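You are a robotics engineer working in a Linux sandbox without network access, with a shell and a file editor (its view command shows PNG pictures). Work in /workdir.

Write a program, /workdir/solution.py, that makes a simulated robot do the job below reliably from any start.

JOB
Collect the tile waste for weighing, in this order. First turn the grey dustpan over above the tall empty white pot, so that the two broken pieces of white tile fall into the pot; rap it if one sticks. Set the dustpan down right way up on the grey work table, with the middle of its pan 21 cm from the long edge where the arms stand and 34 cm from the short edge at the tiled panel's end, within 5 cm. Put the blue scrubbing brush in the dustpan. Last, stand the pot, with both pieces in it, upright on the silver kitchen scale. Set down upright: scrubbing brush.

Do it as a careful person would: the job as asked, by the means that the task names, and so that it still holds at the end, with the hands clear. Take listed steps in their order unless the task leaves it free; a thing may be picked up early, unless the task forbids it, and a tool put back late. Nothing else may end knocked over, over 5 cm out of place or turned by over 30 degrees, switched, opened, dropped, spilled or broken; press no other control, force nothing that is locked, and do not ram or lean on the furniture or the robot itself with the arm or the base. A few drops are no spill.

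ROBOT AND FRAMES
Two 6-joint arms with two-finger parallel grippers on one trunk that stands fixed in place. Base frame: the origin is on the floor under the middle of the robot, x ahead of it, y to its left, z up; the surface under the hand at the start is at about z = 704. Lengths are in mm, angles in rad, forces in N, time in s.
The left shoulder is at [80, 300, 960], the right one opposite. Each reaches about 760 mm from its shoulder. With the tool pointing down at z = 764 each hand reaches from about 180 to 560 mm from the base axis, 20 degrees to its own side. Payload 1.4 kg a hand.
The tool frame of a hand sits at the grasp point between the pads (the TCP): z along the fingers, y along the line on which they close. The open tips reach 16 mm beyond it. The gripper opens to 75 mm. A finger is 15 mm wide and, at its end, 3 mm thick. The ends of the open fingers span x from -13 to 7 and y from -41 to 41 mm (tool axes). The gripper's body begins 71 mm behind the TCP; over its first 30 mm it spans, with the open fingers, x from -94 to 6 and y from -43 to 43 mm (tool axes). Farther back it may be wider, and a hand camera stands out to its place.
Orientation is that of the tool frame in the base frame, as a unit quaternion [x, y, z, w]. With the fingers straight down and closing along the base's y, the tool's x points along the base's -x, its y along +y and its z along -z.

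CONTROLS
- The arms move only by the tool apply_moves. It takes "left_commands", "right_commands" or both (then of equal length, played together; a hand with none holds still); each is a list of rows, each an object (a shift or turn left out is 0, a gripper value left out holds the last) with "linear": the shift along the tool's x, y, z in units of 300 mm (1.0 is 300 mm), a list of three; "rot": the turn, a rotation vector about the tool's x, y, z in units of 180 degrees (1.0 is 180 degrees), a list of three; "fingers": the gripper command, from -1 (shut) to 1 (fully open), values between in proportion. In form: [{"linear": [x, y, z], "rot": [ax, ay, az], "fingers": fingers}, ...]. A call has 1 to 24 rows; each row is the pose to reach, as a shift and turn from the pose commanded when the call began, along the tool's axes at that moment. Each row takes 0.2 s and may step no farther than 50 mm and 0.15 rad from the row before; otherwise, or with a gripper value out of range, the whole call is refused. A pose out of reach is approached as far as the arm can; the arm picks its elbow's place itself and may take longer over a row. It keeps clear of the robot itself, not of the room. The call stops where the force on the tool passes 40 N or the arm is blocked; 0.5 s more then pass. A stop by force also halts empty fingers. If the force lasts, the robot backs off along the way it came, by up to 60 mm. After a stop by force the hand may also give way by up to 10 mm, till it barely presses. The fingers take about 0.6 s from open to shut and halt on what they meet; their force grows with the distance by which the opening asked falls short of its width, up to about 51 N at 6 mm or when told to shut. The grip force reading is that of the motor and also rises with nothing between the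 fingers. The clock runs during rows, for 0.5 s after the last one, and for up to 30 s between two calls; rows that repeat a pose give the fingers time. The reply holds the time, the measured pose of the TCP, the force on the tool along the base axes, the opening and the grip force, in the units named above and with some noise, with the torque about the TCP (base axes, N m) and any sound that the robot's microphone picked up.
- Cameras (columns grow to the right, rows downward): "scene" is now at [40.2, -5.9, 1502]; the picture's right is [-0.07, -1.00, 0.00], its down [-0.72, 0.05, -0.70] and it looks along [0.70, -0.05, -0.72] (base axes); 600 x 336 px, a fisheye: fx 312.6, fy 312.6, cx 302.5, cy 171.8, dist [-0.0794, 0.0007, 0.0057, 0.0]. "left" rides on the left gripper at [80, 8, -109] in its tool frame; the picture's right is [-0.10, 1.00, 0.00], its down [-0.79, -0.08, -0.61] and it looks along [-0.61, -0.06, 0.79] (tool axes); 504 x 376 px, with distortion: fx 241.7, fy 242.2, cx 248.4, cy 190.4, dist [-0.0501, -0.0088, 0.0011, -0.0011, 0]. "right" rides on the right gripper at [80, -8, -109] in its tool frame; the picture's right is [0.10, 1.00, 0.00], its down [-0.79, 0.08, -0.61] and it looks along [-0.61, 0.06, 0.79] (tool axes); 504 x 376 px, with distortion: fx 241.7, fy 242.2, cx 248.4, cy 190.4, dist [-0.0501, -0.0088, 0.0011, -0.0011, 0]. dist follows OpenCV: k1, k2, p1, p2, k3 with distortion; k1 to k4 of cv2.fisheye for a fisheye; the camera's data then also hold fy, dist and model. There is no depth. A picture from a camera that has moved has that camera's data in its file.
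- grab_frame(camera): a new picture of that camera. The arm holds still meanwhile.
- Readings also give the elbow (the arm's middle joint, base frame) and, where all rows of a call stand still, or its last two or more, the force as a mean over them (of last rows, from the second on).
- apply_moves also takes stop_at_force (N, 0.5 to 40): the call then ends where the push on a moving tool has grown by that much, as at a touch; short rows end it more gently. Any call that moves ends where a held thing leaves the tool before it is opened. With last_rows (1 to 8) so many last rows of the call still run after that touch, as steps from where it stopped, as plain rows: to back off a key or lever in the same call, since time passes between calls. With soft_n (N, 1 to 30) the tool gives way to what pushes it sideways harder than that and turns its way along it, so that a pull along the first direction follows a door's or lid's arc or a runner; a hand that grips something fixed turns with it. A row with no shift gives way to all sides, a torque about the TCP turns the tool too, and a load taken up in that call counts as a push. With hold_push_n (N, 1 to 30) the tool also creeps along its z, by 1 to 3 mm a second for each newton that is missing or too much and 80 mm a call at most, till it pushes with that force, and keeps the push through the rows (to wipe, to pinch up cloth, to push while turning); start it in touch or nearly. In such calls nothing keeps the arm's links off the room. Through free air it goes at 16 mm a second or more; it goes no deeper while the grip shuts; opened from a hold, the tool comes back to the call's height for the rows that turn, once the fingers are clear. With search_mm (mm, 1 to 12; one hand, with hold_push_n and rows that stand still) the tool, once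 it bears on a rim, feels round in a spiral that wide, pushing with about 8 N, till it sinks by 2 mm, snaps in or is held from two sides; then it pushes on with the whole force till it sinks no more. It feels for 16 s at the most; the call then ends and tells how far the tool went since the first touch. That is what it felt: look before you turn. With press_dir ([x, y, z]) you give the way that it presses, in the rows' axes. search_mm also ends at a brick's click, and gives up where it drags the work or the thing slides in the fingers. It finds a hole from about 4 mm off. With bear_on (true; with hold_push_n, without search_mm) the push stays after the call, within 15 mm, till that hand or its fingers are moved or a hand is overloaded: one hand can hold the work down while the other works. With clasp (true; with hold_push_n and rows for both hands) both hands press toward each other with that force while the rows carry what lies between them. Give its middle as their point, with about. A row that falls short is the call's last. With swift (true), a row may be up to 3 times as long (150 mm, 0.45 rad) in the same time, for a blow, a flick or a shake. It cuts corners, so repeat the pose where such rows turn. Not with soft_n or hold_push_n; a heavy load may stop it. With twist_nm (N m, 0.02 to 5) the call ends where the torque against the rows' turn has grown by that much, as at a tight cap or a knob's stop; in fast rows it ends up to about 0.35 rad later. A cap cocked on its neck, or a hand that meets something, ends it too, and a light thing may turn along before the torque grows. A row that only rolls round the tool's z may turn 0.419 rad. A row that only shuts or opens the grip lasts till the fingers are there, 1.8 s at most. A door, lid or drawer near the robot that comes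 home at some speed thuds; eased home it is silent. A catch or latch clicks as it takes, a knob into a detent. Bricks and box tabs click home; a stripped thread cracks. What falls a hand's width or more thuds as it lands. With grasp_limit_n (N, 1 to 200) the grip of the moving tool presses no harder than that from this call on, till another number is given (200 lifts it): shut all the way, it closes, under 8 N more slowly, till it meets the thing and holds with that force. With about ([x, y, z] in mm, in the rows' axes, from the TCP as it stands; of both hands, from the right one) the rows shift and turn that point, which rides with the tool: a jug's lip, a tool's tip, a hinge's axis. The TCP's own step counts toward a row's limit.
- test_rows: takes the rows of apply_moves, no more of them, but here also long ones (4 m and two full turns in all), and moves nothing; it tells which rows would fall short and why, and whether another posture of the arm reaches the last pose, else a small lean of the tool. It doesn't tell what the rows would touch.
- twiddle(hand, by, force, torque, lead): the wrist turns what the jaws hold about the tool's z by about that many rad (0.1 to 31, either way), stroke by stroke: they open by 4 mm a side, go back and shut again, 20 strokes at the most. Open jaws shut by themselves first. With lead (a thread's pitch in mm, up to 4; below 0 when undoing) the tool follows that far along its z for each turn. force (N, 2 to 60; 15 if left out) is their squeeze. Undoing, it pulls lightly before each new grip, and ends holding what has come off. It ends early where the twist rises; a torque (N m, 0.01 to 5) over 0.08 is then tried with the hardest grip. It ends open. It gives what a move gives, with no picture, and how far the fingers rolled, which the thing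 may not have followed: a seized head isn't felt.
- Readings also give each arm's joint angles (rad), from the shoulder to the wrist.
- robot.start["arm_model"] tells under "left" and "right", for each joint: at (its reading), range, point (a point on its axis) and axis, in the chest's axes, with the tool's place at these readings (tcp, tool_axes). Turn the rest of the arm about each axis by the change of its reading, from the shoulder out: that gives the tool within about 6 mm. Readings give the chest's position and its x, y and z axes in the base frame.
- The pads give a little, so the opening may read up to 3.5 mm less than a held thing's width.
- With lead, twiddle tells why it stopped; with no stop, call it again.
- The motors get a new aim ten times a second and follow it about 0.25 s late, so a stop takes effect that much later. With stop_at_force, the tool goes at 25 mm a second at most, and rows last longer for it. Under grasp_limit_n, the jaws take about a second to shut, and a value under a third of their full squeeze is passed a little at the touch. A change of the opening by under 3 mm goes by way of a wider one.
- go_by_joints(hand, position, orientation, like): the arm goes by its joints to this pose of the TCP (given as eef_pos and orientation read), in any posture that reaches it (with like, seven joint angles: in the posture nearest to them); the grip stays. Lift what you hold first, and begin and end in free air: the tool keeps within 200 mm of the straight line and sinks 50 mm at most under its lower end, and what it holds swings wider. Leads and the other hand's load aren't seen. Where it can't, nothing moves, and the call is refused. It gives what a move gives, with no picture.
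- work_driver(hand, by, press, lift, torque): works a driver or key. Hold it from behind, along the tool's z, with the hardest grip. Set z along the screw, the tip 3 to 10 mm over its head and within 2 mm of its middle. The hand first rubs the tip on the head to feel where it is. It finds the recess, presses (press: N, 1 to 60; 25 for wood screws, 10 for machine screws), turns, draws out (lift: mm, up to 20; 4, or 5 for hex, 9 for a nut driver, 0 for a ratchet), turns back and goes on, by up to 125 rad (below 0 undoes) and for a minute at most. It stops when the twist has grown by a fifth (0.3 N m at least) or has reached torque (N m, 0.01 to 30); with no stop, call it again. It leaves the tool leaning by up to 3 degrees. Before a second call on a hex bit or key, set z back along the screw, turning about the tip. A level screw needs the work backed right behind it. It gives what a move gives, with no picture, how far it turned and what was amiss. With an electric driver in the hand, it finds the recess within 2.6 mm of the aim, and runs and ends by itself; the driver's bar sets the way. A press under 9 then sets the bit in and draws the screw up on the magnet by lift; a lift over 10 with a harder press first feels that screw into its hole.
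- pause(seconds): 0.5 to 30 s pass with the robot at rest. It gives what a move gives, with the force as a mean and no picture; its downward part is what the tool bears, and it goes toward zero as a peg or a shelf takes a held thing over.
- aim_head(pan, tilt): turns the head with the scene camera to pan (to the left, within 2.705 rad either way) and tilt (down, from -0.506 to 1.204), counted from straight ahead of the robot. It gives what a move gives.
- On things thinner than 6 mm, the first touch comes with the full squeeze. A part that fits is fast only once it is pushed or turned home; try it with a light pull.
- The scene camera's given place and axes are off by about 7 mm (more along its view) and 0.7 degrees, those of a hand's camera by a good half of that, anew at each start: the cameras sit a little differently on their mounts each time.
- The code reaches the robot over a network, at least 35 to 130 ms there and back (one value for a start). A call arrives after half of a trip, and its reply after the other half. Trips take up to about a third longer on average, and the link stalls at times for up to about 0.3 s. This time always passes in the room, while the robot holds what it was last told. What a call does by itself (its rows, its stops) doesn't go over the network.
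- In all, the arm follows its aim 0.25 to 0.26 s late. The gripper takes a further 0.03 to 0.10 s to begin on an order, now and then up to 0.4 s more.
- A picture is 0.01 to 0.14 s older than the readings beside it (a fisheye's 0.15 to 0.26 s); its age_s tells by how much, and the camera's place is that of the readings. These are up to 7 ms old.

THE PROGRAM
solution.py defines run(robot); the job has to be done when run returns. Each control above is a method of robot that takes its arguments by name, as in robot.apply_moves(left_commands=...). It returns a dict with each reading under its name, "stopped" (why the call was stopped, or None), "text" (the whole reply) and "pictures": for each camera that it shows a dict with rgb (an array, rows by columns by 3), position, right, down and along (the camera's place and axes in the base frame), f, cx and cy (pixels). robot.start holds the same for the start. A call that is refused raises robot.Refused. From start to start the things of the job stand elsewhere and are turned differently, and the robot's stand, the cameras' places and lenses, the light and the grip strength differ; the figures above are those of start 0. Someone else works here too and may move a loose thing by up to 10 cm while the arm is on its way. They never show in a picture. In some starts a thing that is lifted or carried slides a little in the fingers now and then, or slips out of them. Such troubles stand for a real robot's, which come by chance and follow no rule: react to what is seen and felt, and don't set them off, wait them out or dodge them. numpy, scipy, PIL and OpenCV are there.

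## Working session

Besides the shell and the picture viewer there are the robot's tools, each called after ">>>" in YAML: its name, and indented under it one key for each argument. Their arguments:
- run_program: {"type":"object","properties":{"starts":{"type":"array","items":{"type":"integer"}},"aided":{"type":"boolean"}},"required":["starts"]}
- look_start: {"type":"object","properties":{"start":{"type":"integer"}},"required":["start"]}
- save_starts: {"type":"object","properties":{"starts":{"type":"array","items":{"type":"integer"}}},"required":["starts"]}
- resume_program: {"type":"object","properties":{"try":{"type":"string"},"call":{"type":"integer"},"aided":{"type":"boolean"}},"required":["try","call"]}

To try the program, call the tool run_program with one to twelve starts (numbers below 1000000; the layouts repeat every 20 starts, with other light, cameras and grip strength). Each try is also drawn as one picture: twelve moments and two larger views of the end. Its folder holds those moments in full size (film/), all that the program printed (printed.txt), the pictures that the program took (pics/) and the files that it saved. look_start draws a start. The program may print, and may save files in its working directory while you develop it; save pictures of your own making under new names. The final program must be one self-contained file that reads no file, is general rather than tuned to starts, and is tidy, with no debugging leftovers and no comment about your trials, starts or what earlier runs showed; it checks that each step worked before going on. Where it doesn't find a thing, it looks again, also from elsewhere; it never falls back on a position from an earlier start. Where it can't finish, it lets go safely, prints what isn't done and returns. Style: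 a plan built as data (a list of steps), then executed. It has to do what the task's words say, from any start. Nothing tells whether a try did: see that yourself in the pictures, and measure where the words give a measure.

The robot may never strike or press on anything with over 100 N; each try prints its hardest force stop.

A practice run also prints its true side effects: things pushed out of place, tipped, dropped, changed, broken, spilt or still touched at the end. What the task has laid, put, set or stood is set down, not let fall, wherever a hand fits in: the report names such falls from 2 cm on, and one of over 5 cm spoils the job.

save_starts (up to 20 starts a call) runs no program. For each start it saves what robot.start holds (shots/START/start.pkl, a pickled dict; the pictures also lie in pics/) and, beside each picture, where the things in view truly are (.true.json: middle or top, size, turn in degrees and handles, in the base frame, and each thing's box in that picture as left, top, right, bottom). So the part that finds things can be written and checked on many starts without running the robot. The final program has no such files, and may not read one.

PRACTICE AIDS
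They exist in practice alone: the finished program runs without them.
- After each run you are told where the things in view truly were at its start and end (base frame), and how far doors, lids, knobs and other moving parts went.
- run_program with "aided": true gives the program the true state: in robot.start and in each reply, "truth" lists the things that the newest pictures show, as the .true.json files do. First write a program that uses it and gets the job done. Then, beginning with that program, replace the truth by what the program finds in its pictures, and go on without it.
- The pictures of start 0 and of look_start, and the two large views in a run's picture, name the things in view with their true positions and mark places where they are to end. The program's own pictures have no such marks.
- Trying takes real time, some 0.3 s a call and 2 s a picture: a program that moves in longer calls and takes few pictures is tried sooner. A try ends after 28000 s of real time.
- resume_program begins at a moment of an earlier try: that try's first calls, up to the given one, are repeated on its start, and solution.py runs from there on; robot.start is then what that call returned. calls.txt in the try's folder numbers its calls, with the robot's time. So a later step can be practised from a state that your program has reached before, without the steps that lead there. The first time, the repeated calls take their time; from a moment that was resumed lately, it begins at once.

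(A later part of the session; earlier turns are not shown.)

View /workdir/pics/five.png

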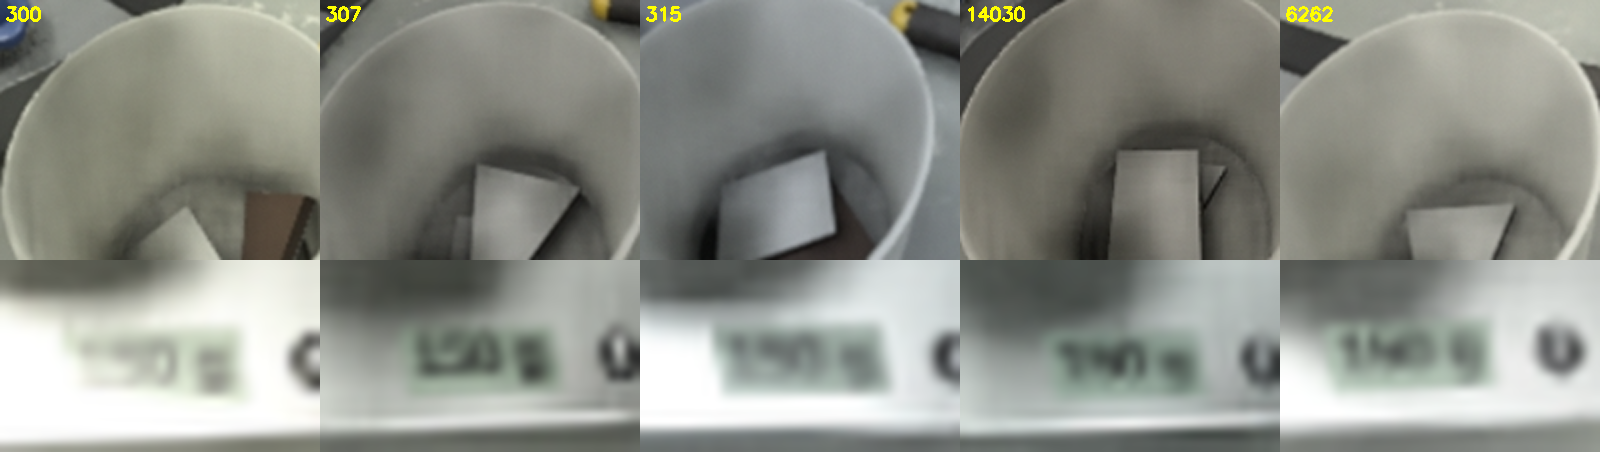

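```bash
cd /workdir && ls runs/055_start6262/pics/*.png | xargs -n1 basename | tr '\n' ' '; python3 - <<'EOF'
import glob,cv2,numpy as np
d='runs/055_start6262'
fs=sorted(glob.glob(d+'/pics/*_scene.png'))[-12:]
ims=[]
for f in fs:
    a=cv2.imread(f)[85:205,280:460]
    a=cv2.resize(a,(396,264),interpolation=cv2.INTER_LANCZOS4)
    cv2.putText(a,f.split('/')[-1][:-4],(5,20),0,.6,(0,255,255),2); ims.append(a)
cv2.imwrite('pics/a.png',np.vstack([np.hstack(ims[i:i+4]) for i in range(0,12,4)]))
EOF
```

```text
000_left.png 000_right.png 000_scene.png 005_scene.png 010_right.png 014_right.png 016_scene.png 021_right.png 025_right.png 027_right.png 033_scene.png 043_scene.png 049_left.png 053_left.png 055_left.png 060_scene.png 062_scene.png 065_scene.png 072_scene.png 075_scene.png 077_scene.png 080_scene.png 090_scene.png 092_scene.png 094_scene.png 103_scene.png 104_scene.png 107_left.png 112_left.png 115_left.png 117_left.png 122_left.png 134_scene.png 139_right.png 142_right.png 145_right.png 149_right.png 153_scene.png 155_scene.png 164_scene.png 
```

View /workdir/pics/a.png

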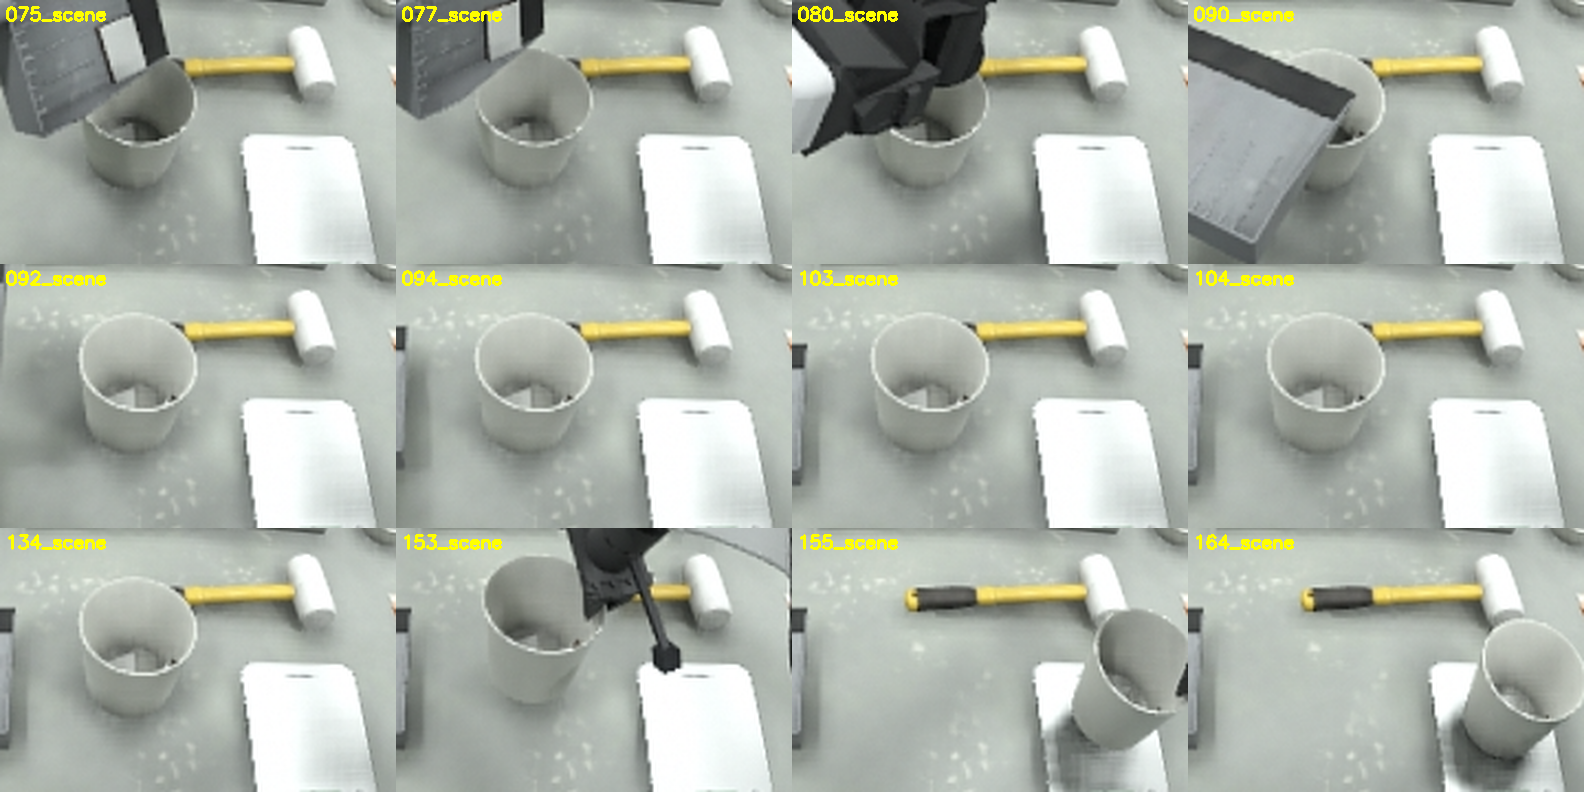

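View /workdir/runs/055_start6262/film.png

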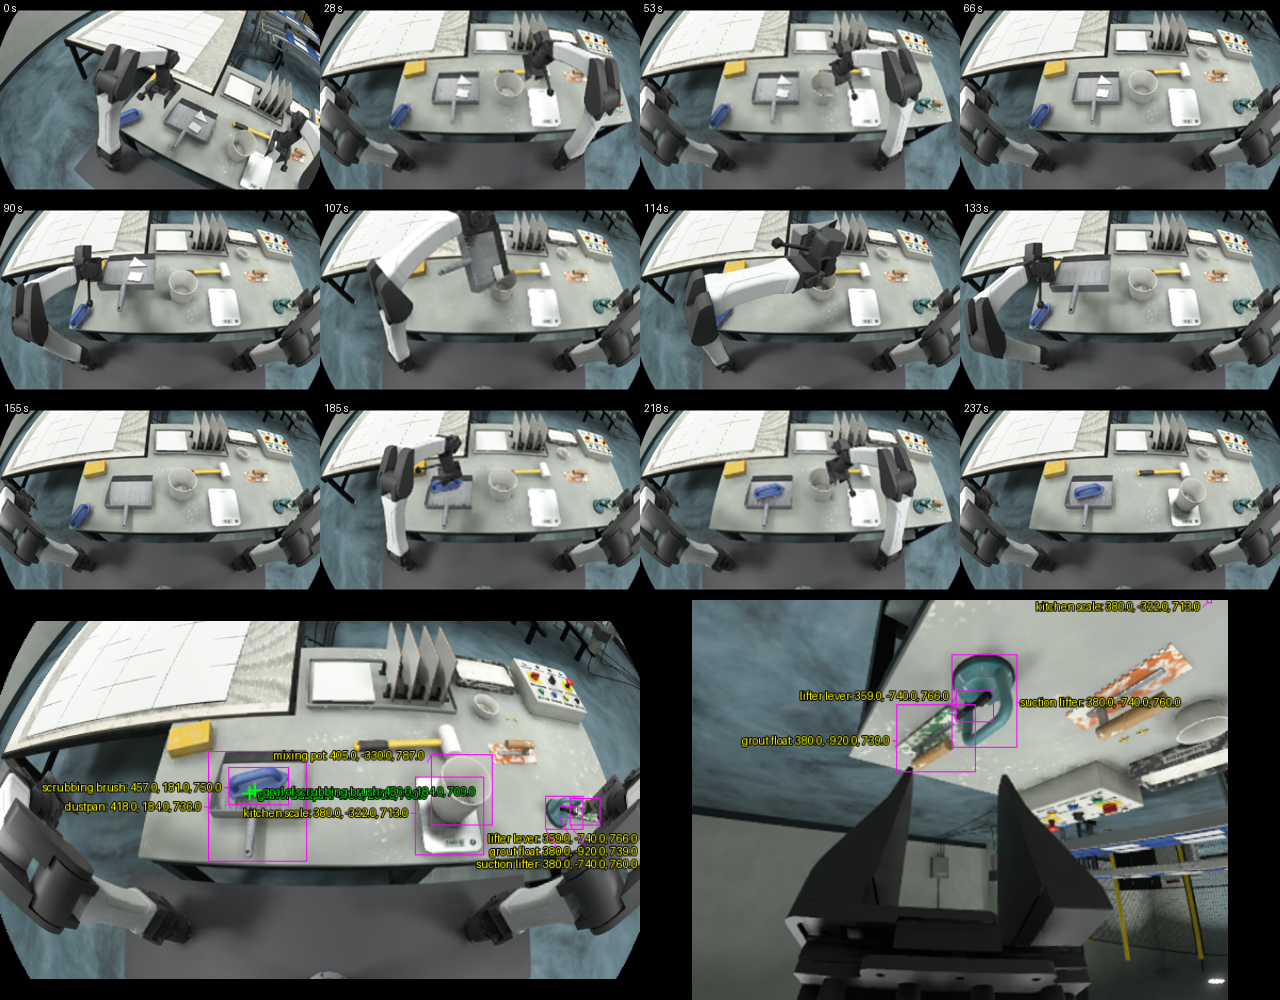

